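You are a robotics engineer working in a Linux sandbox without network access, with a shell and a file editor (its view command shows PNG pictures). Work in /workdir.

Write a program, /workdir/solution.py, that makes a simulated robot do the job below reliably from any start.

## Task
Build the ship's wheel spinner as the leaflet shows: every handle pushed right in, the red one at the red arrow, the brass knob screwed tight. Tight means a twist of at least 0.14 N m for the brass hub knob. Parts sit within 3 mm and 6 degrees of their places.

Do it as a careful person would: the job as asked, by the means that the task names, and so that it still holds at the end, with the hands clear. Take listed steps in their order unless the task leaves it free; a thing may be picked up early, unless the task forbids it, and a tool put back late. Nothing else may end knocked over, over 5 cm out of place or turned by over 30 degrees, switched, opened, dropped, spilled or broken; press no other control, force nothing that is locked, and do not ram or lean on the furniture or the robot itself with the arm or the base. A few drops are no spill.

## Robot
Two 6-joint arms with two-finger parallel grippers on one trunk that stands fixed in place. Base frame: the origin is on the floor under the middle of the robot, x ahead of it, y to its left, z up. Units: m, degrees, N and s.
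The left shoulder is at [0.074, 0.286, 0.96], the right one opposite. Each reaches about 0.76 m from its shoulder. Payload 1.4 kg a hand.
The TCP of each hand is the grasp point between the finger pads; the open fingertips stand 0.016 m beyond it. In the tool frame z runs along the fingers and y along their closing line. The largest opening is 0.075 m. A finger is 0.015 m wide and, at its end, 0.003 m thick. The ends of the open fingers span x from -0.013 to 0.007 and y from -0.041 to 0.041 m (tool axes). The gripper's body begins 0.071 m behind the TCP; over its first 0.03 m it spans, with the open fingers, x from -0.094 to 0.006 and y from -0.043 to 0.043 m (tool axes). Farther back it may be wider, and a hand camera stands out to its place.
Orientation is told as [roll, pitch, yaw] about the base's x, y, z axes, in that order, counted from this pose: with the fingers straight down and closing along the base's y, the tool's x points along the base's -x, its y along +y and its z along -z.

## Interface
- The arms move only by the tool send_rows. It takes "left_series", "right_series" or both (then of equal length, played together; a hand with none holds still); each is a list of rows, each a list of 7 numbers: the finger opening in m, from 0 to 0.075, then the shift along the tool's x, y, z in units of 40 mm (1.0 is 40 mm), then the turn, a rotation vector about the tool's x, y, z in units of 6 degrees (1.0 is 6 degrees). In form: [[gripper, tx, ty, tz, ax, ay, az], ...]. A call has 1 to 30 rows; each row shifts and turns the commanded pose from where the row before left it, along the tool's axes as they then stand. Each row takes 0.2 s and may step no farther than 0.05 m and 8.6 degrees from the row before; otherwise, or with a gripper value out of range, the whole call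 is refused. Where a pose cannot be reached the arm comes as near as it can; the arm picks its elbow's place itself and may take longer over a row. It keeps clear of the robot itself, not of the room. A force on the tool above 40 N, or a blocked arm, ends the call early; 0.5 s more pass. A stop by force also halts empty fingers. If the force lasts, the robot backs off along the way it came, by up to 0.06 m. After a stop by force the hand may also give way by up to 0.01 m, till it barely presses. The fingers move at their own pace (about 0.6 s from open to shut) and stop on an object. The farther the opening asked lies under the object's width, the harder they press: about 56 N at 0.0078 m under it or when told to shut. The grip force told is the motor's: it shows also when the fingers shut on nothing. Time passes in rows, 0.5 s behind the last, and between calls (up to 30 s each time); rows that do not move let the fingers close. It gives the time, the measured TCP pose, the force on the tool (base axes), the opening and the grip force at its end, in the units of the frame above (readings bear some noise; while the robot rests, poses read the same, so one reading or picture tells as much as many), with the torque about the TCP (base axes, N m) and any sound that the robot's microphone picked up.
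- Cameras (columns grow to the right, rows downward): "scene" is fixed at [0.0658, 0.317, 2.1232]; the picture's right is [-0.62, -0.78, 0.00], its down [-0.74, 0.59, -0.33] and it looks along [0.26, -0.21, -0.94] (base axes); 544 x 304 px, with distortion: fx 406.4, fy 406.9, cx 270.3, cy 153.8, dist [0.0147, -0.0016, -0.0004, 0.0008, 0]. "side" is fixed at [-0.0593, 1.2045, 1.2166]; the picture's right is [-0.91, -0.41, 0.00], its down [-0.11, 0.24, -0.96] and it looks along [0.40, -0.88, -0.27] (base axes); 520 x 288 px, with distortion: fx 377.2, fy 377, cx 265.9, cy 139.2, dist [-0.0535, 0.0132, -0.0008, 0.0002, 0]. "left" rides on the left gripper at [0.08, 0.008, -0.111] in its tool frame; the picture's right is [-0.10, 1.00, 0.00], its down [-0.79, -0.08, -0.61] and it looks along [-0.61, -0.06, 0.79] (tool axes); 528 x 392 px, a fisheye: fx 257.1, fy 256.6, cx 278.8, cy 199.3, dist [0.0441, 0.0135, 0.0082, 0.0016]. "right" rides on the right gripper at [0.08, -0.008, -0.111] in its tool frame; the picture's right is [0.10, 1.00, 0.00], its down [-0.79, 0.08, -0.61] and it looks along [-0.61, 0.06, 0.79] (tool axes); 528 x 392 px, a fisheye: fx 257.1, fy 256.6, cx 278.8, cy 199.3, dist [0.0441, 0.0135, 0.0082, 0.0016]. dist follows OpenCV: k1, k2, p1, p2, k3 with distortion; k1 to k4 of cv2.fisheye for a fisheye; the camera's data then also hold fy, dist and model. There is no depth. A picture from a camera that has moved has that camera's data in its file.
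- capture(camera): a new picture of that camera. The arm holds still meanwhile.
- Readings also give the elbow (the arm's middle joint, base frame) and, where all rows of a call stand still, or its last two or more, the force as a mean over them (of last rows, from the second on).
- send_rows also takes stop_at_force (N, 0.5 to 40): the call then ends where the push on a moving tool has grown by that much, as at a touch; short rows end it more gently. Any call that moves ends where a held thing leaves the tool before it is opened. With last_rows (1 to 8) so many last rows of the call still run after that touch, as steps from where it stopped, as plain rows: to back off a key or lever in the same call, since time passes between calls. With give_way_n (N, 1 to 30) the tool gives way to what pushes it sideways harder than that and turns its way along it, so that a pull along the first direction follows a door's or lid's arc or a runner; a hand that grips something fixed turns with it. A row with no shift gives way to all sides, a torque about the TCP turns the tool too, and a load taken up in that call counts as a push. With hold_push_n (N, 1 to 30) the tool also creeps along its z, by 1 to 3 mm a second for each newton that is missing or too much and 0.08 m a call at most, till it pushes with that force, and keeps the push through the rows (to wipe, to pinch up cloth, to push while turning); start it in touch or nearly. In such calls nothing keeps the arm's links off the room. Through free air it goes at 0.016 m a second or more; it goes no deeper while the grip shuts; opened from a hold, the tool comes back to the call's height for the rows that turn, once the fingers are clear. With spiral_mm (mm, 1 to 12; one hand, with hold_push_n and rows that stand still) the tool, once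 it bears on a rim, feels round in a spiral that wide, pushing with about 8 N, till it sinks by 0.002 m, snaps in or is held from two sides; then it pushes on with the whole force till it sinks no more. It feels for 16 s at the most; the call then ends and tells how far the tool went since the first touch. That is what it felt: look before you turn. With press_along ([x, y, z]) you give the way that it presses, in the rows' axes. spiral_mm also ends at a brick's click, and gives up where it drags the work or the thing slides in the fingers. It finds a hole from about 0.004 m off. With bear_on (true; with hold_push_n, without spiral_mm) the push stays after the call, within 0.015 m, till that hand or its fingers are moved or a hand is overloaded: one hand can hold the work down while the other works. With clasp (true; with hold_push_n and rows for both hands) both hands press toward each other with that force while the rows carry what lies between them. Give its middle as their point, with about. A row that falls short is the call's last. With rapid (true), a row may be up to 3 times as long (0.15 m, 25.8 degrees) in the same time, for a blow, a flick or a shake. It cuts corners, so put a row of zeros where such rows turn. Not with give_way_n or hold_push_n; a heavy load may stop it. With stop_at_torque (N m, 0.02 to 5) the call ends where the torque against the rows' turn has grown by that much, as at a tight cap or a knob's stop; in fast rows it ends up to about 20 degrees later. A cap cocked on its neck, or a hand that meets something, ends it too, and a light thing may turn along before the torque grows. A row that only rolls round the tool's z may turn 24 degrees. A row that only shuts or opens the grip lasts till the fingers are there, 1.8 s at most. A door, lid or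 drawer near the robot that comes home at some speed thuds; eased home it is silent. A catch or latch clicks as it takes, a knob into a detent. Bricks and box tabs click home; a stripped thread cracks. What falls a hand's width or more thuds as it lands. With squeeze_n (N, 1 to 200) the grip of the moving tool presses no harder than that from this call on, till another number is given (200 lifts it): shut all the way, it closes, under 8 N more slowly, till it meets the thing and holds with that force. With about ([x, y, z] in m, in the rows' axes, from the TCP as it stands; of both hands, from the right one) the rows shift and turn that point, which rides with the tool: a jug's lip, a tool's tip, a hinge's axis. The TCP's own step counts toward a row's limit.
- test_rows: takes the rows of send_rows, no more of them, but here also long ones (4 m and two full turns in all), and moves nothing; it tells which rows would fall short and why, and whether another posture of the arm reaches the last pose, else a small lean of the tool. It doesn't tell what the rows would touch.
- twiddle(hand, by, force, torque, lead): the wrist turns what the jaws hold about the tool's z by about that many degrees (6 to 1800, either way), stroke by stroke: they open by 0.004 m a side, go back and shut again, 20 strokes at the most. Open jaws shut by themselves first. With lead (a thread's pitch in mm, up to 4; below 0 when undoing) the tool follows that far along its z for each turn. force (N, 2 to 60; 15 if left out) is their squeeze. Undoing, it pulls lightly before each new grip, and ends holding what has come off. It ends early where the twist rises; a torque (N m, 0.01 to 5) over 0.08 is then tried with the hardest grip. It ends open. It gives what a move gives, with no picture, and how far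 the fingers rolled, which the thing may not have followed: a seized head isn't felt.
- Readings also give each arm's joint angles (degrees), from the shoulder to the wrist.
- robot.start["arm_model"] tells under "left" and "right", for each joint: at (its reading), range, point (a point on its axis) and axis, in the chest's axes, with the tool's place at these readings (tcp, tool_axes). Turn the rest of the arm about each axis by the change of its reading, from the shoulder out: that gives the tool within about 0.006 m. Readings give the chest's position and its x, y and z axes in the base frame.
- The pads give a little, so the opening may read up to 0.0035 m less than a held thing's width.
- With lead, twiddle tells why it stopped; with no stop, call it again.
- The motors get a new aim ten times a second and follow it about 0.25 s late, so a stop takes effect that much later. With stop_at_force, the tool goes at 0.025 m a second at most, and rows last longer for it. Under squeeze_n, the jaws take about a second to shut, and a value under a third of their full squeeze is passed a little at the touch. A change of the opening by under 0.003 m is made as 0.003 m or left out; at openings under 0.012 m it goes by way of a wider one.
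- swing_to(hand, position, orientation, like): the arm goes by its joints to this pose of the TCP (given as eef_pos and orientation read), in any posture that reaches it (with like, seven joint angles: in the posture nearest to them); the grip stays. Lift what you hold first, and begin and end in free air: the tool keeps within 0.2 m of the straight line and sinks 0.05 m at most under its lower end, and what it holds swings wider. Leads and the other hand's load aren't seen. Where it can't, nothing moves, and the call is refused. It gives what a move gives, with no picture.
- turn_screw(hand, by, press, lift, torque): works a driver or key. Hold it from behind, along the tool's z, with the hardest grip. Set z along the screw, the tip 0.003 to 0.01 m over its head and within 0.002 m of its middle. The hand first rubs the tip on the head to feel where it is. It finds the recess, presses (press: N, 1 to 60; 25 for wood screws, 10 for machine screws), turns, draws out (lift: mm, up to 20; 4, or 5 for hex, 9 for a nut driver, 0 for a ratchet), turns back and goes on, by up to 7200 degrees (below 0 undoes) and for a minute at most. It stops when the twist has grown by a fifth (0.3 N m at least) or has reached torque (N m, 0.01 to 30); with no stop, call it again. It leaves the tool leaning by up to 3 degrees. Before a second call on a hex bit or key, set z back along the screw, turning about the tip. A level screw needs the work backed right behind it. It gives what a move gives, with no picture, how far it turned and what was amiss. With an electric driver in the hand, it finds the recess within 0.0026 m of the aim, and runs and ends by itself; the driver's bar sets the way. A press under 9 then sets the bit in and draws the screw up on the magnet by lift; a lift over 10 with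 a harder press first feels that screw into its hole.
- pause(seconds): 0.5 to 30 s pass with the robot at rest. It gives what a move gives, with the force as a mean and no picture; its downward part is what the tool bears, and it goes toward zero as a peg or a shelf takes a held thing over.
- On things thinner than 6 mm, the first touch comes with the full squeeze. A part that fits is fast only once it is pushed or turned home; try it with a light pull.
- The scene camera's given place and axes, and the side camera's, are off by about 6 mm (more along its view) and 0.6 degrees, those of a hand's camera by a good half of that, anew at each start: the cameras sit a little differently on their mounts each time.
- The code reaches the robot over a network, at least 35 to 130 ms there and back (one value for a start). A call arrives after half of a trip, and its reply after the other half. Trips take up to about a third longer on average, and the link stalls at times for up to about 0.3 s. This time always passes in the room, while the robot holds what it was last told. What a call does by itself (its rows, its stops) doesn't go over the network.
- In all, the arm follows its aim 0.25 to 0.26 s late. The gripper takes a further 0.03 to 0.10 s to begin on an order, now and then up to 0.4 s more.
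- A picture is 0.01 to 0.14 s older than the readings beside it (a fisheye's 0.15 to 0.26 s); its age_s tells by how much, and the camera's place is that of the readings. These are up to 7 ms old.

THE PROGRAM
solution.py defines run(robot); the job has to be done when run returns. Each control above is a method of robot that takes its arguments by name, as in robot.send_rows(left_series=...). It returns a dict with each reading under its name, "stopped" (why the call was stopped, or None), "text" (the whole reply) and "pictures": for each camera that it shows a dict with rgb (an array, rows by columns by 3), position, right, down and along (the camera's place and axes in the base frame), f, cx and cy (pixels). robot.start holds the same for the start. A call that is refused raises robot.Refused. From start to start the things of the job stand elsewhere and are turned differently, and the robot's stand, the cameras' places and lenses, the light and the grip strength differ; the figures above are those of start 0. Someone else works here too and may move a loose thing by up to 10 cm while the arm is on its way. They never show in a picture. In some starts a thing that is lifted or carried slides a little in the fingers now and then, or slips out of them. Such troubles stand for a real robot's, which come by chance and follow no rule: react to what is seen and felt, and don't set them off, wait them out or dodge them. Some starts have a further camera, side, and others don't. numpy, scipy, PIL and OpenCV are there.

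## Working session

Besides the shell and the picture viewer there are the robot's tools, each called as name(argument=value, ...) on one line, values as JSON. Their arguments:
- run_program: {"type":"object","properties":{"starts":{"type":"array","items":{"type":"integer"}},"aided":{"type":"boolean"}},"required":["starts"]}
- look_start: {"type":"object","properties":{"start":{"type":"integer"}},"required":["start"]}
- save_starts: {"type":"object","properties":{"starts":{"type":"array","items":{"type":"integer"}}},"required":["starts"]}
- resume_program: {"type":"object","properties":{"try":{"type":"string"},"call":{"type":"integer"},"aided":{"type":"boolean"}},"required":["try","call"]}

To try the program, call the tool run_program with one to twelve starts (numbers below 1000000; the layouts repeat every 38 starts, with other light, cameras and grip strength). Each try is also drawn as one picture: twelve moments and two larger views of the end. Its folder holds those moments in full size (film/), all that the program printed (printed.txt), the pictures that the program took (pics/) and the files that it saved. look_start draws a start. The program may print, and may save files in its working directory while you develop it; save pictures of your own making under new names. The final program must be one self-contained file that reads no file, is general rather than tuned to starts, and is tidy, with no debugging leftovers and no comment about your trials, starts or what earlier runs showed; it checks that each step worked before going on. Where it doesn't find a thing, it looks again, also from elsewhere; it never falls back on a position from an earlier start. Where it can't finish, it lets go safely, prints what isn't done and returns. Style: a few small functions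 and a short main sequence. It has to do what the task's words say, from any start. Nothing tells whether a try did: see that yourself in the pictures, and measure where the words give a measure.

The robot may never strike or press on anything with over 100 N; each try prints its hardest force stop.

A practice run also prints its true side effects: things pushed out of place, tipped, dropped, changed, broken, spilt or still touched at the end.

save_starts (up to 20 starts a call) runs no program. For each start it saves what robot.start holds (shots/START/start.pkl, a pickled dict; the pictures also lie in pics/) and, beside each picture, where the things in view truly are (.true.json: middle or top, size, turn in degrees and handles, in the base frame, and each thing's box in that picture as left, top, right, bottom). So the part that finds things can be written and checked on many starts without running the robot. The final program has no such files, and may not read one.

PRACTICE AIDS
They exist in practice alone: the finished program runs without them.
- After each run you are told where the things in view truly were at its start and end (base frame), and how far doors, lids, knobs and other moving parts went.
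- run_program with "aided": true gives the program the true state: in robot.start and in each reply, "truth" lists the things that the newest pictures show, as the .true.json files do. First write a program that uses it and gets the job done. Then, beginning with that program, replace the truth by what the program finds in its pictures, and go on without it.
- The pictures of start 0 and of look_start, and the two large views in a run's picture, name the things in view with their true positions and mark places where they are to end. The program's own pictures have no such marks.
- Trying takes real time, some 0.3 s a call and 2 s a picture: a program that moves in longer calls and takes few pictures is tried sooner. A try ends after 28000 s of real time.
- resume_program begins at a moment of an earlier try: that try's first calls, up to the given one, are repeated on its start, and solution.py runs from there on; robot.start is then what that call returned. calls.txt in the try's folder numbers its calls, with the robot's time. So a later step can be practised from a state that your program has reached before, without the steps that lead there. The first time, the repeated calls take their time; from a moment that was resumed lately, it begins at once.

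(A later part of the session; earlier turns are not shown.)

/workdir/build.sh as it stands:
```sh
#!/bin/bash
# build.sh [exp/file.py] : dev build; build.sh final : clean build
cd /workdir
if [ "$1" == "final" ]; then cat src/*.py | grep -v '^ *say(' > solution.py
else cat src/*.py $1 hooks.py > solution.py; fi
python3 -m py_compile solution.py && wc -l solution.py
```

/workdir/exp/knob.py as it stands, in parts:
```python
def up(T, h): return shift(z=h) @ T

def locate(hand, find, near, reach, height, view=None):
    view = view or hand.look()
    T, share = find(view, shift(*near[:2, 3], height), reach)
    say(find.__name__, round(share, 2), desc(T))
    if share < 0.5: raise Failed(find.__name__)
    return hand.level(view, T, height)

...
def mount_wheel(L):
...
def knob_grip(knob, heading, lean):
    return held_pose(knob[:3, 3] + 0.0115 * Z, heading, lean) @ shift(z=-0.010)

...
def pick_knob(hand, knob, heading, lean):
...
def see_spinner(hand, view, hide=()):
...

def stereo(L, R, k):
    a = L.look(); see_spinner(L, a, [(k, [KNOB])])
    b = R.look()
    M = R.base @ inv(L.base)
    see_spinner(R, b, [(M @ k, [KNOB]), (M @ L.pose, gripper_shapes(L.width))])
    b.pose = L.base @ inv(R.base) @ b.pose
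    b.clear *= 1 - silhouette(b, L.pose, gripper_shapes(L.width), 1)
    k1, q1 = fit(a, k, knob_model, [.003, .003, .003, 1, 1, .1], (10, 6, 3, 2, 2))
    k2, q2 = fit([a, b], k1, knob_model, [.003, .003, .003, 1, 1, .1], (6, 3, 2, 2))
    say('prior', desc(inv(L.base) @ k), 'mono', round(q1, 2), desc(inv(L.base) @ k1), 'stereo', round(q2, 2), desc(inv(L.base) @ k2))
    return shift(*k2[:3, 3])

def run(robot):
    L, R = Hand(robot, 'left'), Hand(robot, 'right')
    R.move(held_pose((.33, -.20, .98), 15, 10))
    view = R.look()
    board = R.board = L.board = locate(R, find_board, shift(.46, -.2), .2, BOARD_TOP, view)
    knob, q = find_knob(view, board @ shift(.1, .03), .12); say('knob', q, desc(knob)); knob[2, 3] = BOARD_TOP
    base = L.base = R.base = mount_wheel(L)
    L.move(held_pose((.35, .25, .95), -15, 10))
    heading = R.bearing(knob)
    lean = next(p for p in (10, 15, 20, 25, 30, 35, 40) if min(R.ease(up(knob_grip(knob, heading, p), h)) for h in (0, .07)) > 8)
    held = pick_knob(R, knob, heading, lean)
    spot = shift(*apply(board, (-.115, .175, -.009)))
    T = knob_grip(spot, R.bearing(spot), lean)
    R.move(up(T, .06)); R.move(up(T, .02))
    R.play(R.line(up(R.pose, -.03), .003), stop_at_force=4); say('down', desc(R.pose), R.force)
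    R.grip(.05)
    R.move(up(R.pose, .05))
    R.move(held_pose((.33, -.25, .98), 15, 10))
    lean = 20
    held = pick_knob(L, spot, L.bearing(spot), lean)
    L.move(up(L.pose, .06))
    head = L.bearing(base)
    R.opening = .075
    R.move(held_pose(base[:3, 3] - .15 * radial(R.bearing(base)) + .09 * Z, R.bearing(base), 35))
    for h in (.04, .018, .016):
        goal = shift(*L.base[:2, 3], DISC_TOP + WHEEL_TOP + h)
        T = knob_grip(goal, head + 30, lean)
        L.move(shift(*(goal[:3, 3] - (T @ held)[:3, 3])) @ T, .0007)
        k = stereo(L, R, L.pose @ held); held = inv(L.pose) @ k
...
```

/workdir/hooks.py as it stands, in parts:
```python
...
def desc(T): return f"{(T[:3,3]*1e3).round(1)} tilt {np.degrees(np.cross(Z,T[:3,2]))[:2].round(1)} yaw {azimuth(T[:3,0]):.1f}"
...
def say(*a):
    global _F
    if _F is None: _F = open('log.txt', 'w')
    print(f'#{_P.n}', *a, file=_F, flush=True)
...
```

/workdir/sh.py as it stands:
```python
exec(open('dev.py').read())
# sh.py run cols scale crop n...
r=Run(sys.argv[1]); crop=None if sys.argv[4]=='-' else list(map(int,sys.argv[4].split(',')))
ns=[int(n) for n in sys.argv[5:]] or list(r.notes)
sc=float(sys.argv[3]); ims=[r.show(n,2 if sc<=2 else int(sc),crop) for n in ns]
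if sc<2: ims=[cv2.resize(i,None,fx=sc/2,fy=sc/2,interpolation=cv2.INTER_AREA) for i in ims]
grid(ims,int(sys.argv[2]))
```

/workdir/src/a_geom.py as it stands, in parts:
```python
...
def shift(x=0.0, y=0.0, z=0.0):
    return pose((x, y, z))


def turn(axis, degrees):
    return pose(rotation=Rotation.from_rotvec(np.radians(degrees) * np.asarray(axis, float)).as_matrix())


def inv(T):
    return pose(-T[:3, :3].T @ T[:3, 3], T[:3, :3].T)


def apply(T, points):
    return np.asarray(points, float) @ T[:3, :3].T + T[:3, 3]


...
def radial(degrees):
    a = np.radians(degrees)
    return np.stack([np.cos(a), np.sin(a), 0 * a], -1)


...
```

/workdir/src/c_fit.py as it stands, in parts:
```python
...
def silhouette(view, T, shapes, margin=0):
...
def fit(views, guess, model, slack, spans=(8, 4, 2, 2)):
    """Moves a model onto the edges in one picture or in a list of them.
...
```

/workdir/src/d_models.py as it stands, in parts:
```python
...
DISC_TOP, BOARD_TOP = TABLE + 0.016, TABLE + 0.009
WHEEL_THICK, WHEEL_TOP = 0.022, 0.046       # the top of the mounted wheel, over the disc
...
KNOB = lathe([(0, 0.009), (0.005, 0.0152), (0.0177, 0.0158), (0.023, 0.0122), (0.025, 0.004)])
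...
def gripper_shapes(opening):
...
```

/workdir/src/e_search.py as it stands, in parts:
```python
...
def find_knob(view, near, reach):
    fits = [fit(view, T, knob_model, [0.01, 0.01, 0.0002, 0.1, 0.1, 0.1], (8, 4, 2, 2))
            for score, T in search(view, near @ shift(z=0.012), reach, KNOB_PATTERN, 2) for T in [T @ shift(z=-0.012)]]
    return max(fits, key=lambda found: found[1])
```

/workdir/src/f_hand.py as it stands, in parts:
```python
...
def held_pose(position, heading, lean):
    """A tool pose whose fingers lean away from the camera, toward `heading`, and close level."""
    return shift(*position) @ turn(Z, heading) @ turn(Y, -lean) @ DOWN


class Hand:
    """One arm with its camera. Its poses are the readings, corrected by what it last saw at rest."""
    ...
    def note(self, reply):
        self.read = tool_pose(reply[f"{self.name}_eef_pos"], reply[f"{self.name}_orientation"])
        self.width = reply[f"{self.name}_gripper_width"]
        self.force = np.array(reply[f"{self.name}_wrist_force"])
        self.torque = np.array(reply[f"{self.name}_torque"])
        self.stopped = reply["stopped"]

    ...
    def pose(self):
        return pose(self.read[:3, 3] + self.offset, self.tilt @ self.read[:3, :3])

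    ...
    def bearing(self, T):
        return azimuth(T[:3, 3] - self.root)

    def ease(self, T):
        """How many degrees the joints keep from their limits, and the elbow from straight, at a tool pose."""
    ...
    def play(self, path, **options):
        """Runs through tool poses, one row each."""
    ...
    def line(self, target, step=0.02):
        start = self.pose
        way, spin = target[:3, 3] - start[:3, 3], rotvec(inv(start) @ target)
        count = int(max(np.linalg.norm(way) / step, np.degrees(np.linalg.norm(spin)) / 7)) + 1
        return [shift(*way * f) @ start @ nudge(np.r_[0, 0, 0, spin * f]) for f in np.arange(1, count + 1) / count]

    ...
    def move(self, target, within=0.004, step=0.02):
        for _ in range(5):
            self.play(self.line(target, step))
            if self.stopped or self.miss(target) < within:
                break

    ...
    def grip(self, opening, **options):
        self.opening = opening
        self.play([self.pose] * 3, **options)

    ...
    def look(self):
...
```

View /workdir/v/a.png

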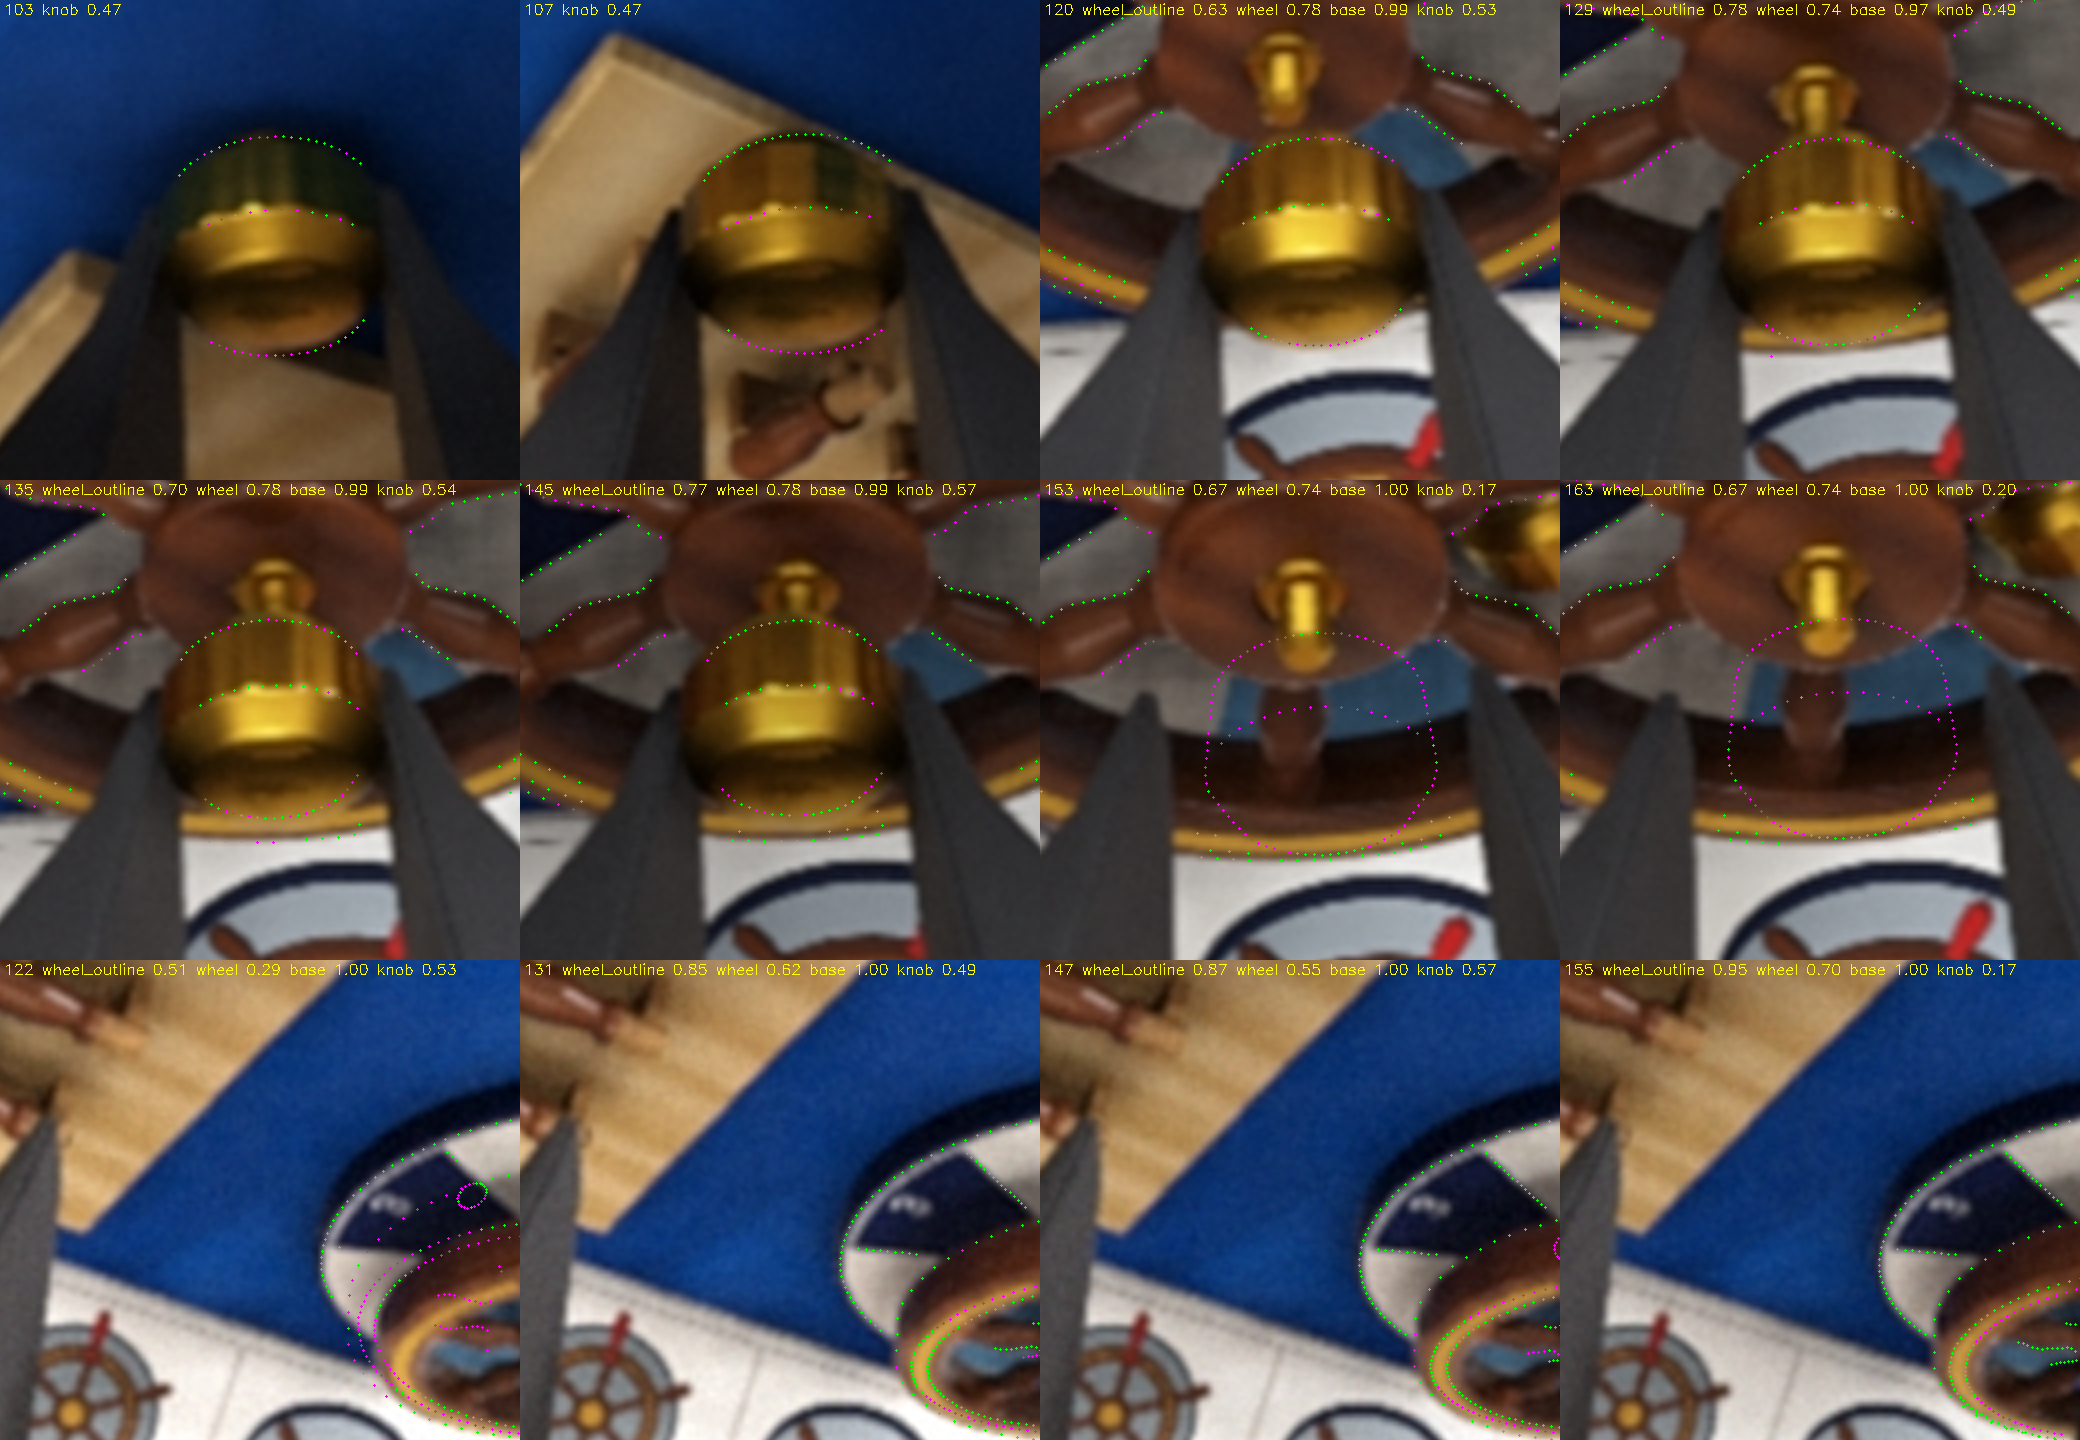

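```bash
cd /workdir && cat > calls.py <<'EOF'
import pickle,sys,glob,numpy as np
log=pickle.load(open(glob.glob(sys.argv[1])[0]+'/log.pkl','rb')); a,b=int(sys.argv[2]),int(sys.argv[3])
for n,k,args,r in log['calls']:
    if not a<=n<=b or k=='capture': continue
    h='left' if 'left_series' in args or args.get('hand')=='left' else 'right' if 'right_series' in args or args.get('hand')=='right' else (sys.argv[4] if len(sys.argv)>4 else 'left')
    rows=np.array(args.get(h+'_series',[[0]*7]))
    extra=[l for l in r['text'].split('\n') if not l.startswith(('left_','right_','time_s','chest','truth'))]
    print(n,k[:5],h[0],len(rows),(rows[:,1:4].sum(0)*40).round(1),(rows[:,4:].sum(0)*6).round(0),{x:y for x,y in args.items() if 'series' not in x and x!='seconds'} or '','->',r.get(h+'_eef_pos'),r.get(h+'_orientation'),r.get(h+'_wrist_force'),r.get(h+'_torque'),r.get(h+'_gripper_width'),' '.join(extra)[:int(sys.argv[5]) if len(sys.argv)>5 else 200])
EOF
python3 calls.py runs/010_start0 110 118; python3 calls.py runs/010_start0 138 152 left 400
```

```text
110 send_ r 8 [-61.8  86.8 109.4] [ -5. -14. -13.]  -> [0.3565, -0.1361, 0.9342] [1.8, -23.4, 26.8] [-1.7, -2.5, 3.7] [0.18, -0.14, 0.11] 0.0749 right hand out of reach, approached as far as the arm can: row 1 (row 1: the arm would meet the other arm; short by 0.019 m and 3.0 degrees) right joints allow a turn about the tool's z of: [120.0, 0.
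111 send_ r 8 [-61.9  86.7 109.5] [ -5. -14. -13.]  -> [0.3565, -0.1361, 0.9341] [1.8, -23.4, 26.8] [-2.1, -3.6, 3.3] [0.21, -0.09, 0.12] 0.0749 right hand out of reach, approached as far as the arm can: row 1 (row 1: the arm would meet the other arm; short by 0.018 m and 3.0 degrees) right joints allow a turn about the tool's z of: [120.0, 0.
112 send_ r 8 [-61.9  86.7 109.4] [ -5. -14. -13.]  -> [0.3565, -0.136, 0.9341] [1.8, -23.4, 26.8] [-2.8, -2.9, 2.8] [0.17, -0.13, 0.11] 0.0749 right hand out of reach, approached as far as the arm can: row 1 (row 1: the arm would meet the other arm; short by 0.019 m and 3.0 degrees) right joints allow a turn about the tool's z of: [120.0, 0.
113 send_ r 8 [-61.9  86.6 109.4] [ -5. -14. -13.]  -> [0.3565, -0.136, 0.9341] [1.8, -23.4, 26.8] [-2.8, -2.0, 3.0] [0.16, -0.12, 0.07] 0.0749 right hand out of reach, approached as far as the arm can: row 1 (row 1: the arm would meet the other arm; short by 0.018 m and 3.0 degrees) right joints allow a turn about the tool's z of: [120.0, 0.
114 send_ l 10 [-37.5 177.5   7.3] [-17.  -0. -47.]  -> [0.5084, 0.0941, 0.891] [-5.8, -19.3, 7.2] [1.2, -1.4, 0.0] [-0.04, 0.0, -0.04] 0.0302 left joints allow a turn about the tool's z of: [150.0, -90.0]
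115 send_ l 1 [-0.5  2.3  2.5] [-1.  0. -0.]  -> [0.5094, 0.0956, 0.8895] [-5.1, -19.2, 7.3] [-4.6, 1.7, -0.4] [-0.04, -0.02, -0.09] 0.0302 left joints allow a turn about the tool's z of: [150.0, -90.0]
116 send_ l 1 [0.2 0.7 0.8] [-0.  0. -0.]  -> [0.5087, 0.0964, 0.8876] [-5.1, -18.9, 7.5] [-9.3, 3.5, -1.5] [-0.05, -0.06, -0.05] 0.0302 left joints allow a turn about the tool's z of: [150.0, -90.0]
117 send_ l 1 [-1.  -0.3 -0.7] [ 0. -0.  0.]  -> [0.5102, 0.0958, 0.8895] [-5.1, -19.0, 7.5] [-7.9, 2.3, -1.8] [-0.05, -0.06, -0.03] 0.0302 left joints allow a turn about the tool's z of: [150.0, -90.0]
118 send_ l 1 [0.9 0.6 0.6] [ 0. -0.  0.]  -> [0.5079, 0.097, 0.8858] [-4.7, -18.8, 7.3] [8.2, -2.7, -0.4] [-0.04, 0.09, -0.02] 0.0302 left joints allow a turn about the tool's z of: [150.0, -90.0]
138 send_ l 1 [ 1.4  1.7 -0.7] [ 0. -0.  0.]  -> [0.5058, 0.0915, 0.8723] [-5.0, -21.4, 7.4] [6.7, -3.2, -0.8] [0.06, 0.03, 0.0] 0.0302 left joints allow a turn about the tool's z of: [150.0, -90.0]
139 send_ l 1 [1.2 0.8 0.6] [0. 0. 0.]  -> [0.5041, 0.0923, 0.8705] [-5.0, -21.3, 7.4] [7.5, -3.0, 0.3] [0.01, 0.08, 0.01] 0.0302 left joints allow a turn about the tool's z of: [150.0, -90.0]
140 send_ l 1 [-0.9 -0.3 -0.4] [0. 0. 0.]  -> [0.505, 0.0919, 0.8717] [-5.1, -21.5, 7.4] [-0.5, 0.2, -3.3] [0.04, 0.0, 0.0] 0.0302 left joints allow a turn about the tool's z of: [150.0, -90.0]
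141 send_ l 1 [0.3 0.3 0.4] [-0.  0.  0.]  -> [0.5048, 0.0928, 0.8716] [-5.1, -21.4, 7.5] [6.4, -2.5, -1.3] [0.05, -0.01, 0.0] 0.0302 left joints allow a turn about the tool's z of: [150.0, -90.0]
142 send_ l 1 [ 0.2 -0.6  0.4] [-0.  0.  0.]  -> [0.5048, 0.0923, 0.8714] [-5.4, -21.3, 7.5] [-6.4, 1.7, -2.6] [0.04, -0.1, 0.08] 0.0302 left joints allow a turn about the tool's z of: [150.0, -90.0]
143 send_ l 6 [3.6 0.9 9.3] [ 0. -0. -0.] {'stop_at_force': 4} -> [0.5058, 0.0917, 0.8708] [-5.3, -21.3, 7.5] [-6.1, 1.9, -1.1] [-0.02, -0.05, 0.0] 0.0302 left joints allow a turn about the tool's z of: [150.0, -90.0] stopped in row 4 (left hand): the force on the tool changed by as much as was asked; the commanded pose now lies on the row's line, as far along as the tool got
144 pause l 1 [0 0 0] [0 0 0]  -> [0.5058, 0.0917, 0.8709] [-5.4, -21.3, 7.5] [-5.9, 3.0, -1.9] [0.02, 0.0, 0.0] 0.0302 
146 pause l 1 [0 0 0] [0 0 0]  -> [0.5059, 0.0916, 0.8709] [-5.4, -21.3, 7.5] [-5.0, 2.5, -1.2] [0.0, 0.0, -0.04] 0.0302 
148 send_ l 8 [-0.6 13.4  0.4] [20.  1. 56.] {'stop_at_torque': 0.2} -> [0.5114, 0.1034, 0.8706] [-1.3, -24.7, -53.8] [-6.0, 1.5, -1.5] [0.0, 0.0, 0.08] 0.0302 left joints allow a turn about the tool's z of: [80.0, -150.0]
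149 send_ l 3 [0. 0. 0.] [-0. -0.  0.]  -> [0.5108, 0.1027, 0.8693] [-1.7, -24.6, -53.9] [3.6, -1.4, 0.3] [0.01, -0.03, 0.0] 0.0454 left joints allow a turn about the tool's z of: [80.0, -150.0]
150 send_ l 9 [-5.9 -5.4 14. ] [-21.  -0. -56.]  -> [0.5198, 0.0911, 0.862] [-5.5, -21.6, 7.4] [-7.7, 4.0, -1.1] [-0.06, -0.04, -0.05] 0.0454 left joints allow a turn about the tool's z of: [150.0, -90.0]
151 send_ l 1 [2.6 1.1 1.9] [-1.  0. -0.]  -> [0.5173, 0.0912, 0.8594] [-4.6, -21.3, 7.2] [3.1, 0.6, 1.3] [-0.01, 0.01, -0.06] 0.0454 left joints allow a turn about the tool's z of: [150.0, -90.0]
152 pause l 1 [0 0 0] [0 0 0]  -> [0.5172, 0.0912, 0.8593] [-4.6, -21.3, 7.2] [1.6, -0.7, 0.9] [-0.04, 0.03, -0.04] 0.0454 
```

```bash
cd /workdir && cat > exp/steps.py <<'EOF'

def run(robot):
    L = Hand(robot, 'left')
    L.move(held_pose((.51, .10, .88), -24, 20))
    for name, d in (('out', radial(-24)), ('side', radial(66)), ('up', Z)):
        for size, seq in ((.0005, [1] * 6 + [-1] * 8 + [0] * 2), (.002, [1] * 3 + [-1] * 3 + [1, -1, 1, -1])):
            p0 = L.pose[:3, 3].copy(); cmd = 0; out = []
            for s in seq:
                L.play([shift(*d * size * s) @ L.pose]); cmd += size * s
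                e = (L.pose[:3, 3] - p0 - d * cmd) @ np.column_stack([radial(-24), radial(66), Z]) * 1e3
                out.append(f'{cmd*1e3:.1f}:({e[0]:.1f},{e[1]:.1f},{e[2]:.1f})')
            say(name, ' '.join(out))
    for wait in (0, 4):
      for d in (Z, radial(-24), radial(66)):
        p0 = L.pose[:3, 3].copy(); out = []
        for s in (1, -1, 1, -1):
            T = shift(*d * .01 * s) @ L.pose
            L.play(L.line(T, .003) + [T] * wait)
            e = (L.pose[:3, 3] - p0 - d * .01 * (s > 0)) @ np.column_stack([radial(-24), radial(66), Z]) * 1e3
            L.note(robot.pause(seconds=1))
            e2 = (L.pose[:3, 3] - p0 - d * .01 * (s > 0)) @ np.column_stack([radial(-24), radial(66), Z]) * 1e3
            out.append(f'{s}:{e.round(1)}{e2.round(1)}')
        say(wait, ' '.join(out))
EOF
./build.sh exp/steps.py
```

```text
655 solution.py
```

run_program(starts=[0], aided=true)

```text
start 0: the program ran to its end; ended at 147 s after 127 calls; force stops 0; side effects: none; picture: runs/011_start0/film.png
truly, at the start (base frame, m): numbered spinner base middle [0.515, 0.097, 0.797], turned -84.0 degrees; ship wheel middle [0.475, 0.397, 0.78], turned -86.0 degrees; wheel handle middle [0.432, -0.152, 0.788], turned 172.0 degrees; wheel handle middle [0.432, -0.277, 0.788], turned 172.0 degrees; wheel handle middle [0.49, -0.152, 0.788], turned 172.0 degrees; red wheel handle middle [0.49, -0.277, 0.788], turned 172.0 degrees; wheel handle middle [0.548, -0.152, 0.788], turned 172.0 degrees; wheel handle middle [0.548, -0.277, 0.788], turned 172.0 degrees; brass hub knob middle [0.625, -0.181, 0.781], turned -116.0 degrees; handle board middle [0.512, -0.215, 0.773], turned -90.0 degrees
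truly, at the end (base frame, m): numbered spinner base middle [0.515, 0.097, 0.797], turned -84.0 degrees; ship wheel middle [0.475, 0.397, 0.78], turned -86.0 degrees; wheel handle middle [0.432, -0.152, 0.788], turned 172.0 degrees; wheel handle middle [0.432, -0.277, 0.788], turned 172.0 degrees; wheel handle middle [0.49, -0.152, 0.788], turned 172.0 degrees; red wheel handle middle [0.49, -0.277, 0.788], turned 172.0 degrees; wheel handle middle [0.548, -0.152, 0.788], turned 172.0 degrees; wheel handle middle [0.548, -0.277, 0.788], turned 172.0 degrees; brass hub knob middle [0.625, -0.181, 0.781], turned -116.0 degrees; spinner leaflet middle [0.77, 0.08, 0.893], turned -90.0 degrees; handle board middle [0.512, -0.215, 0.773], turned -90.0 degrees; wheel board middle [0.499, 0.446, 0.771], turned -89.0 degrees; striped menu card middle [0.744, 0.456, 0.802], turned -55.0 degrees
calls 127 cpu 1 robot time 146.5
```

```bash
cd /workdir && cat runs/011_start0/log.txt; head -20 runs/011_start0/calls.txt | tr '\n' ';'
```

```text
#17 out 0.5:(1.5,-0.3,-0.3) 1.0:(2.2,0.1,-0.1) 1.5:(2.4,0.6,-0.2) 2.0:(3.0,1.1,-0.3) 2.5:(3.4,0.7,-0.1) 3.0:(3.5,0.7,0.0) 2.5:(4.0,0.6,0.1) 2.0:(3.0,0.9,-1.4) 1.5:(3.5,0.9,-1.5) 1.0:(3.9,1.4,-1.7) 0.5:(2.1,1.3,-3.6) 0.0:(1.2,1.1,-3.2) -0.5:(1.6,1.0,-3.2) -1.0:(0.8,0.5,-3.9) -1.0:(0.6,0.9,-3.7) -1.0:(0.7,0.9,-3.9)
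#27 out 2.0:(1.8,0.1,3.3) 4.0:(2.9,-0.8,3.8) 6.0:(2.7,-0.4,3.9) 4.0:(0.3,0.1,0.6) 2.0:(-0.2,0.6,1.0) 0.0:(-1.0,0.4,1.0) 2.0:(2.5,0.2,3.5) 0.0:(2.0,-0.8,1.6) 2.0:(2.1,-0.1,3.1) 0.0:(1.3,0.3,0.8)
#43 side 0.5:(-0.0,-0.5,-0.1) 1.0:(-0.0,-0.5,0.0) 1.5:(0.3,-0.6,0.0) 2.0:(0.4,-1.1,0.1) 2.5:(-0.4,-0.5,0.4) 3.0:(-0.4,-1.0,0.4) 2.5:(-0.4,-0.5,0.4) 2.0:(-0.2,-0.6,0.3) 1.5:(-0.2,-0.1,0.3) 1.0:(-0.1,-0.2,0.4) 0.5:(-0.1,-0.1,0.7) 0.0:(-0.1,-0.0,0.7) -0.5:(0.1,0.3,0.8) -1.0:(0.1,0.5,0.6) -1.0:(0.1,0.5,0.7) -1.0:(0.1,0.5,0.7)
#53 side 2.0:(-0.0,-1.5,-0.1) 4.0:(-0.3,-2.2,0.2) 6.0:(1.2,-1.8,1.1) 4.0:(0.4,-0.8,0.8) 2.0:(0.3,-0.1,0.6) 0.0:(0.3,0.1,0.4) 2.0:(-0.3,-0.5,-0.1) 0.0:(-1.1,-0.8,-0.8) 2.0:(-1.0,-1.6,-1.5) 0.0:(-1.8,-0.9,-1.1)
#69 up 0.5:(1.5,0.3,1.2) 1.0:(1.6,0.4,0.8) 1.5:(1.6,0.4,0.3) 2.0:(2.8,-0.1,1.4) 2.5:(3.2,0.3,2.0) 3.0:(3.1,0.3,1.7) 2.5:(3.1,0.3,2.2) 2.0:(2.2,-0.3,2.2) 1.5:(2.1,-0.4,2.4) 1.0:(2.2,0.1,2.3) 0.5:(2.2,0.1,2.7) 0.0:(2.2,0.1,3.2) -0.5:(0.8,-0.2,2.2) -1.0:(0.8,-0.2,2.7) -1.0:(0.9,0.1,2.5) -1.0:(2.0,-0.1,3.2)
#79 up 2.0:(-0.5,-0.2,-1.8) 4.0:(-0.5,-0.0,-1.8) 6.0:(0.8,-0.5,-0.7) 4.0:(-0.9,-0.5,-0.6) 2.0:(-1.2,-0.3,-0.8) 0.0:(-1.3,-0.7,-1.3) 2.0:(-1.3,-1.0,-2.9) 0.0:(-0.0,-0.9,-0.2) 2.0:(0.0,-0.5,-1.4) 0.0:(-0.4,-0.4,-0.7)
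#87 0 1:[ 0.9 -0.3 -2.2][ 1.1 -0.2 -1.9] -1:[-0.4  0.7  0.3][-0.5  0.8  0.3] 1:[-0.1 -0.6 -2.1][ 0.1 -0.6 -2. ] -1:[0.2 0.4 1.4][0.1 0.4 1.3]
#95 0 1:[ 1.3 -0.3 -1. ][ 1.3 -0.3 -0.9] -1:[-0.6 -0.1 -3.9][-0.5 -0.2 -3.5] 1:[ 0.7 -1.2 -0.7][ 0.8 -1.2 -0.7] -1:[-0.5 -0.4 -2.9][-0.5 -0.4 -2.9]
#103 0 1:[ 0.6 -0.3  1. ][ 0.7 -0.3  1.1] -1:[0.4 0.4 0.3][0.4 0.3 0.2] 1:[1.  0.1 2.2][1.2 0.2 2.3] -1:[1.5 1.  2.2][1.5 1.  2.2]
#111 4 1:[ 1.3 -0.3 -0.5][ 1.4 -0.2 -0.4] -1:[-2.3 -0.4 -1.1][-2.3 -0.5 -1.1] 1:[-0.3 -0.5 -1.7][-0.2 -0.5 -1.5] -1:[-2.5 -0.2 -0.9][-2.6 -0.3 -0.9]
#119 4 1:[ 1.3 -0.2  2.5][ 1.4 -0.2  2.6] -1:[ 0.1 -0.6  0.8][-0.  -0.7  0.9] 1:[ 2.8 -0.9  3.7][ 2.8 -0.9  3.7] -1:[ 0.7 -0.4  0.2][ 0.7 -0.5  0.2]
#127 4 1:[1.  0.2 0.9][1.1 0.2 1. ] -1:[ 0.8 -0.1  0.5][ 0.8 -0.2  0.6] 1:[ 0.6 -0.2  0.5][ 0.5 -0.1  0.6] -1:[0.5 0.  1.2][ 0.5 -0.1  1.2]
1 3.7 s send_rows;2 4.5 s send_rows;3 5.3 s send_rows;4 6.0 s send_rows;5 6.8 s send_rows;6 7.6 s send_rows;7 8.4 s send_rows;8 9.2 s send_rows;9 10.0 s send_rows;10 10.8 s send_rows;11 11.6 s send_rows;12 12.4 s send_rows;13 13.2 s send_rows;14 13.9 s send_rows;15 14.7 s send_rows;16 15.5 s send_rows;17 16.3 s send_rows;18 17.1 s send_rows;19 17.9 s send_rows;20 18.7 s send_rows;
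```

```bash
cd /workdir && python3 - <<'EOF'
s=open('exp/knob.py').read()
s=s[:s.index('def stereo')]+'''
def stereo(L, R, k):
    a = L.look(); see_spinner(L, a, [(k, [KNOB])])
    b = R.look()
    M = R.base @ inv(L.base)
    see_spinner(R, b, [(M @ k, [KNOB]), (M @ L.pose, gripper_shapes(L.width))])
    b.pose = L.base @ inv(R.base) @ b.pose
    b.clear *= 1 - silhouette(b, L.pose, gripper_shapes(L.width), 1)
    k = L.pose @ L.held if L.opening == 0 else k
    k1, q1 = fit(a, k, knob_model, [.003, .003, .0001, .1, .1, .1], (6, 3, 2, 2))
    k2, q2 = fit([a, b], k1, knob_model, [.003, .003, .003, .1, .1, .1], (6, 3, 2, 2))
    f = lambda T: (np.r_[(T[:3, 3] - L.base[:3, 3]) @ np.column_stack([radial(-24), radial(66), Z])] * 1e3).round(1)
    say('prior', f(k), 'mono', round(q1, 2), f(k1), 'stereo', round(q2, 2), f(k2), 'tcp', f(L.pose), L.force)
    return shift(*k1[:3, 3])

def run(robot):
    L, R = Hand(robot, 'left'), Hand(robot, 'right')
    R.move(held_pose((.33, -.20, .98), 15, 10))
    view = R.look()
    board = R.board = L.board = locate(R, find_board, shift(.46, -.2), .2, BOARD_TOP, view)
    knob, q = find_knob(view, board @ shift(.1, .03), .12); say('knob', q, desc(knob)); knob[2, 3] = BOARD_TOP
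    base = L.base = R.base = mount_wheel(L)
    L.move(held_pose((.35, .25, .95), -15, 10))
    heading = R.bearing(knob)
    lean = next(p for p in (10, 15, 20, 25, 30, 35, 40) if min(R.ease(up(knob_grip(knob, heading, p), h)) for h in (0, .07)) > 8)
    held = pick_knob(R, knob, heading, lean)
    spot = shift(*apply(board, (-.115, .175, -.009)))
    T = knob_grip(spot, R.bearing(spot), lean)
    R.move(up(T, .06)); R.move(up(T, .02))
    R.play(R.line(up(R.pose, -.03), .003), stop_at_force=4); say('down', desc(R.pose), R.force)
    R.grip(.05)
    R.move(up(R.pose, .05))
    R.move(held_pose((.33, -.25, .98), 15, 10))
    lean = 20
    held = L.held = pick_knob(L, spot, L.bearing(spot), lean)
    L.move(up(L.pose, .06))
    head = L.bearing(base)
    L.move(knob_grip(shift(*L.base[:2, 3], DISC_TOP + WHEEL_TOP + .045), head + 30, lean))
    R.opening = .075
    R.move(held_pose(base[:3, 3] - .15 * radial(R.bearing(base)) + .09 * Z, R.bearing(base), 35))
    say('right at', desc(R.pose))
    for h in (.04, .02):
        goal = shift(*L.base[:2, 3], DISC_TOP + WHEEL_TOP + h)
        T = knob_grip(goal, head + 30, lean)
        L.move(shift(*(goal[:3, 3] - (T @ held)[:3, 3])) @ T, .001)
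        k = stereo(L, R, L.pose @ held)
    down = lambda: (L.pose[:3, :3].T @ -Z).tolist()
    L.play(L.line(shift(*(L.base[:2, 3] - k[:2, 3]), -.006) @ L.pose, .003))
    k = stereo(L, R, L.pose @ held)
    L.play([L.pose] * 10, hold_push_n=8, press_along=down(), spiral_mm=4); say(robot.last['text'][-600:])
    k = stereo(L, R, L.pose @ held)
    c = L.base[:3, 3]
    def spin(T, a): return shift(*c) @ turn(Z, a) @ shift(*-c) @ T
    for i in range(6):
        L.play([spin(L.pose, -a) for a in np.arange(7.5, 61, 7.5)], stop_at_torque=.2, hold_push_n=6, press_along=down())
        say('stroke', desc(L.pose), L.force, L.torque)
        k = stereo(L, R, L.pose @ held)
        L.grip(.045)
        L.move(knob_grip(k, head + 30, lean), .002)
        k = stereo(L, R, k)
        c = k[:3, 3]
        L.grip(0)
        L.held = held = inv(L.pose) @ k
    L.grip(.045)
    L.move(up(L.pose, .05))
    L.look()
'''
open('exp/knob.py','w').write(s)
EOF
./build.sh exp/knob.py
```

```text
808 solution.py
```

run_program(starts=[0], aided=true)

```text
start 0: the program ran to its end; ended at 293 s after 228 calls; force stops 0; side effects: none; picture: runs/012_start0/film.png
truly, at the start (base frame, m): numbered spinner base middle [0.515, 0.097, 0.797], turned -84.0 degrees; ship wheel middle [0.475, 0.397, 0.78], turned -86.0 degrees; wheel handle middle [0.432, -0.152, 0.788], turned 172.0 degrees; wheel handle middle [0.432, -0.277, 0.788], turned 172.0 degrees; wheel handle middle [0.49, -0.152, 0.788], turned 172.0 degrees; red wheel handle middle [0.49, -0.277, 0.788], turned 172.0 degrees; wheel handle middle [0.548, -0.152, 0.788], turned 172.0 degrees; wheel handle middle [0.548, -0.277, 0.788], turned 172.0 degrees; brass hub knob middle [0.625, -0.181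, 0.781], turned -116.0 degrees; handle board middle [0.512, -0.215, 0.773], turned -90.0 degrees
truly, at the end (base frame, m): numbered spinner base middle [0.534, 0.136, 0.797], turned -79.0 degrees; ship wheel middle [0.534, 0.136, 0.811], turned -123.0 degrees; wheel handle middle [0.432, -0.152, 0.788], turned 178.0 degrees; wheel handle middle [0.432, -0.277, 0.788], turned 178.0 degrees; wheel handle middle [0.49, -0.152, 0.788], turned 178.0 degrees; red wheel handle middle [0.49, -0.277, 0.788], turned 178.0 degrees; wheel handle middle [0.548, -0.152, 0.788], turned 178.0 degrees; wheel handle middle [0.548, -0.277, 0.788], turned 178.0 degrees; brass hub knob middle [0.527, 0.094, 0.791], turned 75.0 degrees; handle board middle [0.512, -0.215, 0.773], turned -90.0 degrees; spinner leaflet middle [0.77, 0.08, 0.893], turned -90.0 degrees; wheel board middle [0.499, 0.446, 0.771], turned -89.0 degrees; striped menu card middle [0.744, 0.456, 0.802], turned -55.0 degrees
calls 228 cpu 49 robot time 293.4
```

```bash
cd /workdir && sed -n '/right at/,$p' runs/012_start0/log.txt | grep -v spinner | sed 's/tilt //g; s/  */ /g' | cut -c1-330 | head -60
```

```text
#113 right at [398.6 -4.6 863.5] [-21.7 24.8] yaw -138.6
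#122 prior [-9.4 0. 89.2] mono 0.34 [-11. 0.5 89.2] stereo 0.28 [-10.1 1.2 87.7] tcp [-12.2 -1.5 108.9] [-2.5 1.3 -0.7]
#130 prior [ 0.6 0.6 65.3] mono 0.34 [-0.1 0. 65.3] stereo 0.35 [ 2.3 1.3 63.1] tcp [-2.7 -1.3 84.9] [ 6.9 -3.5 -0.7]
#135 prior [ 0.5 0.6 62.6] mono 0.38 [-0. 0.5 62.6] stereo 0.39 [-1. -0. 63.4] tcp [-2.8 -1.4 82.2] [1.6 0.1 0.1]
#136 39, 0.2193, 1.1571]
right_eef_pos: [0.3996, -0.004, 0.8704]
right_orientation: [-0.5, -38.4, 41.6]
right_wrist_force: [0.0, 0.2, 0.1]
right_mean force: [-0.52, -0.12, -0.79]
right_torque: [-0.02, 0.03, -0.03]
right_gripper_width: 0.0748
right_gripper_force: 0.0
right_joint angles: [41.2, 20.9, 0.0, 111.4, 9.3, 90.2, -0.4]
right_elbow: [0.146, -0.225, 1.207]
left joints allow a turn about the tool's z of: [100.0, -90.0]
the left tool went since the first touch: [-0.0001, -0.0001, 0.0]
chest position: [-0.0003, -0.0001, 0.96]
chest axes: [[1.0, 0.0, 0.0002], [0.0, 1.0, 0.0], [-0.0002, 0.0, 1.0]]
#140 prior [ 2.1 0.7 59.8] mono 0.37 [ 1.1 0.9 59.7] stereo 0.43 [ 2.1 1.2 58.9] tcp [-2.2 -1.5 79.1] [-2.1 1.8 10.6]
#141 stroke [512.2 94.7 855.5] [18.1 11.8] yaw 126.9 [-9. 2.2 8.2] [ 0.15 -0.04 0.11]
#145 prior [ 1.9 -3.2 59.7] mono 0.36 [ 1.5 -2.6 59.6] stereo 0.34 [ 3.6 -3.7 57.9] tcp [-2.3 -0.4 79. ] [-6.2 1.4 7.2]
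#151 prior [-3. -0.9 59.6] mono 0.07 [-5.4 -1.6 59.6] stereo 0.28 [-6.4 -4.5 59. ] tcp [-6.3 -2. 80.9] [-6.4 3.9 -0.5]
#153 stroke [508.5 96.9 849.9] [13.5 10.9] yaw 125.8 [ 3.3 -1.5 12. ] [0.18 0.11 0.08]
#157 prior [-6.1 -0.4 56.3] mono 0.11 [-6.9 -0.2 56.3] stereo 0.15 [-4.2 -1.3 53.6] tcp [-7.5 1.3 75. ] [ 2. -0.1 11.4]
#165 prior [-10.8 -1. 56.3] mono 0.15 [-11. 1.4 56.3] stereo 0.21 [-9.9 2.9 55.5] tcp [-13.9 -2.9 75.2] [-0.4 0.5 -1.7]
#167 stroke [504. 101.8 846.9] [13.7 11.3] yaw 126.3 [-6. 2.1 6.3] [ 0.03 -0.08 0.09]
#171 prior [-9.3 5.4 52.4] mono 0.0 [-9.3 5.4 52.4] stereo 0.13 [-7.8 4.6 51.4] tcp [-14.1 5.2 72.4] [-5.7 3.3 6.6]
#178 prior [-13.1 3.9 52.4] mono 0.1 [-14. 4.6 52.4] stereo 0.15 [-13.7 5. 51.4] tcp [-15.9 2.9 73.6] [-0.9 0.4 0.7]
#180 stroke [501.7 105.7 838.8] [14. 9.9] yaw 126.9 [-0.5 1.8 7.7] [0.12 0.02 0.09]
#184 prior [-12.1 7.5 42.6] mono 0.0 [-12.1 7.5 42.6] stereo 0.07 [-13.2 7.6 41.2] tcp [-17.6 4.7 63.5] [-2.4 1.4 7.1]
#193 prior [-16.5 2.4 42.6] mono 0.11 [-16.3 3.6 42.6] stereo 0.13 [-16.8 4.5 43.7] tcp [-18.8 -1.1 63. ] [-4.8 -3.5 5.6]
#195 stroke [516.4 111.6 839.8] [13.6 14.3] yaw 128.6 [-7.5 3.1 7.6] [-0.34 0.28 0.14]
#199 prior [-14.1 6.9 42.4] mono 0.16 [-14.9 5.6 42.3] stereo 0.19 [-16.5 6.6 44.4] tcp [-6.9 2.9 63.9] [-7.2 2.4 8.1]
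#205 prior [-18.3 6.4 42.3] mono 0.09 [-17.1 7.6 42.3] stereo 0.14 [-17.7 6.7 44.6] tcp [-19.6 4.1 63.9] [-5. 5.3 7. ]
#207 stroke [502.4 112.6 840.3] [16.7 9.7] yaw 125.6 [ 1.3 -2.4 9.8] [0.1 0.1 0.08]
#211 prior [-8.3 -4. 42.1] mono 0.25 [-7.6 -6.3 42.2] stereo 0.18 [-9.1 -6.2 43.4] tcp [-18.5 -7.4 63.4] [ 3.2 -2.8 8.9]
#221 prior [-11.3 -30. 42.2] mono 0.0 [-11.3 -30. 42.2] stereo 0.09 [-12.3 -28.4 42.3] tcp [-13.3 -32.4 61.5] [ 6.1 -2.4 0.5]
```

```bash
cd /workdir && python3 sh.py runs/012_start0 4 4 210,120,340,240 128 133 138 143 && cp v/a.png v/b.png && python3 sh.py runs/012_start0 4 8 235,170,300,230 130 135 140 145 && python3 -c "
import cv2,numpy as np
cv2.imwrite('v/a.png',np.vstack([cv2.imread('v/b.png'),cv2.imread('v/a.png')]))"; python3 calls.py runs/012_start0 136 141 left 300; grep -E '^#(12|13|14).*spinner' runs/012_start0/log.txt | cut -c1-170
```

```text
136 send_ l 10 [0. 0. 0.] [ 0. -0. -0.] {'hold_push_n': 8, 'press_along': [0.3414541965051945, 0.0003821046131267177, 0.939898337952066], 'spiral_mm': 4} -> [0.5156, 0.0923, 0.8577] [-5.6, -23.7, 7.3] [-1.9, 1.2, 10.0] [0.11, 0.11, -0.07] 0.0305 left joints allow a turn about the tool's z of: [100.0, -90.0] the left tool went since the first touch: [-0.0001, -0.0001, 0.0]
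137 pause l 1 [0 0 0] [0 0 0]  -> [0.5156, 0.0923, 0.8578] [-5.6, -23.7, 7.3] [-2.1, 1.8, 10.6] [0.13, 0.14, -0.03] 0.0305 
139 pause l 1 [0 0 0] [0 0 0]  -> [0.5156, 0.0923, 0.8578] [-5.6, -23.7, 7.3] [-1.2, 1.6, 9.2] [0.12, 0.13, -0.04] 0.0305 
141 send_ l 8 [ 0.   2.7 -0.2] [23.  1. 55.] {'stop_at_torque': 0.2, 'hold_push_n': 6, 'press_along': [0.38608250569765273, 0.009744766368842335, 0.9224127808755892]} -> [0.5122, 0.0947, 0.8582] [-3.1, -26.6, -52.4] [-9.0, 2.2, 8.2] [0.15, -0.04, 0.11] 0.0305 left joints allow a turn about the tool's z of: [90.0, -150.0]
#120 left spinner 0.22 0.99 [523.   92.9 774.2] tilt [ 0.5 -2. ] yaw 168.0 wheel [ 3.2  0.8 60.2] tilt [-0.3 -3. ] yaw -168.4
#122 right spinner 0.13 0.0 [516.9  61.9 774.1] tilt [ 1.3 -4.6] yaw 168.4 wheel [ 0.  0. 46.] tilt [-0. -0.] yaw -145.4
#128 left spinner 0.75 1.0 [519.2  92.1 776.8] tilt [-0.1 -0.3] yaw 168.0 wheel [ 0.1 -0.1 46.4] tilt [0.1 0.4] yaw -168.3
#130 right spinner 0.23 0.16 [489.6  71.9 788.6] tilt [4.1 5.5] yaw 165.9 wheel [ 5.3  3.1 45. ] tilt [-0.9 -1.3] yaw -126.3
#133 left spinner 0.75 0.99 [518.5  91.9 775.4] tilt [-0.   0.2] yaw 168.0 wheel [ 0.2 -0.  46.4] tilt [0.  0.4] yaw -168.3
#135 right spinner 0.26 0.27 [507.4  87.5 767. ] tilt [ 1.8 -4.7] yaw 168.6 wheel [10.3 14.5 51.6] tilt [ 1.8 -2.2] yaw -162.1
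#138 left spinner 0.29 0.97 [517.7  92.6 774.6] tilt [-0.2  0.3] yaw 168.0 wheel [ 7.1 -2.  49.3] tilt [1.7 0.7] yaw -166.0
#140 right spinner 0.18 0.14 [493.   62.1 786.2] tilt [3.  4.2] yaw 166.7 wheel [ 7.3  2.7 46.6] tilt [ 3.9 -2. ] yaw -123.9
#143 left spinner 0.76 1.0 [513.2  95.2 776.5] tilt [0.8 1. ] yaw 167.9 wheel [-0.3  0.2 45.9] tilt [0.1 0.1] yaw -168.4
#145 right spinner 0.23 0.16 [502.5  80.1 759. ] tilt [-9.5 -6.8] yaw 166.6 wheel [ 5.7 20.3 57.7] tilt [-1.5 -4.9] yaw -155.5
#149 left spinner 0.72 0.95 [520.   90.  776.7] tilt [-0.6 -1.4] yaw 167.9 wheel [ 0.3 -0.3 46.2] tilt [-0.1  0.3] yaw -168.9
```

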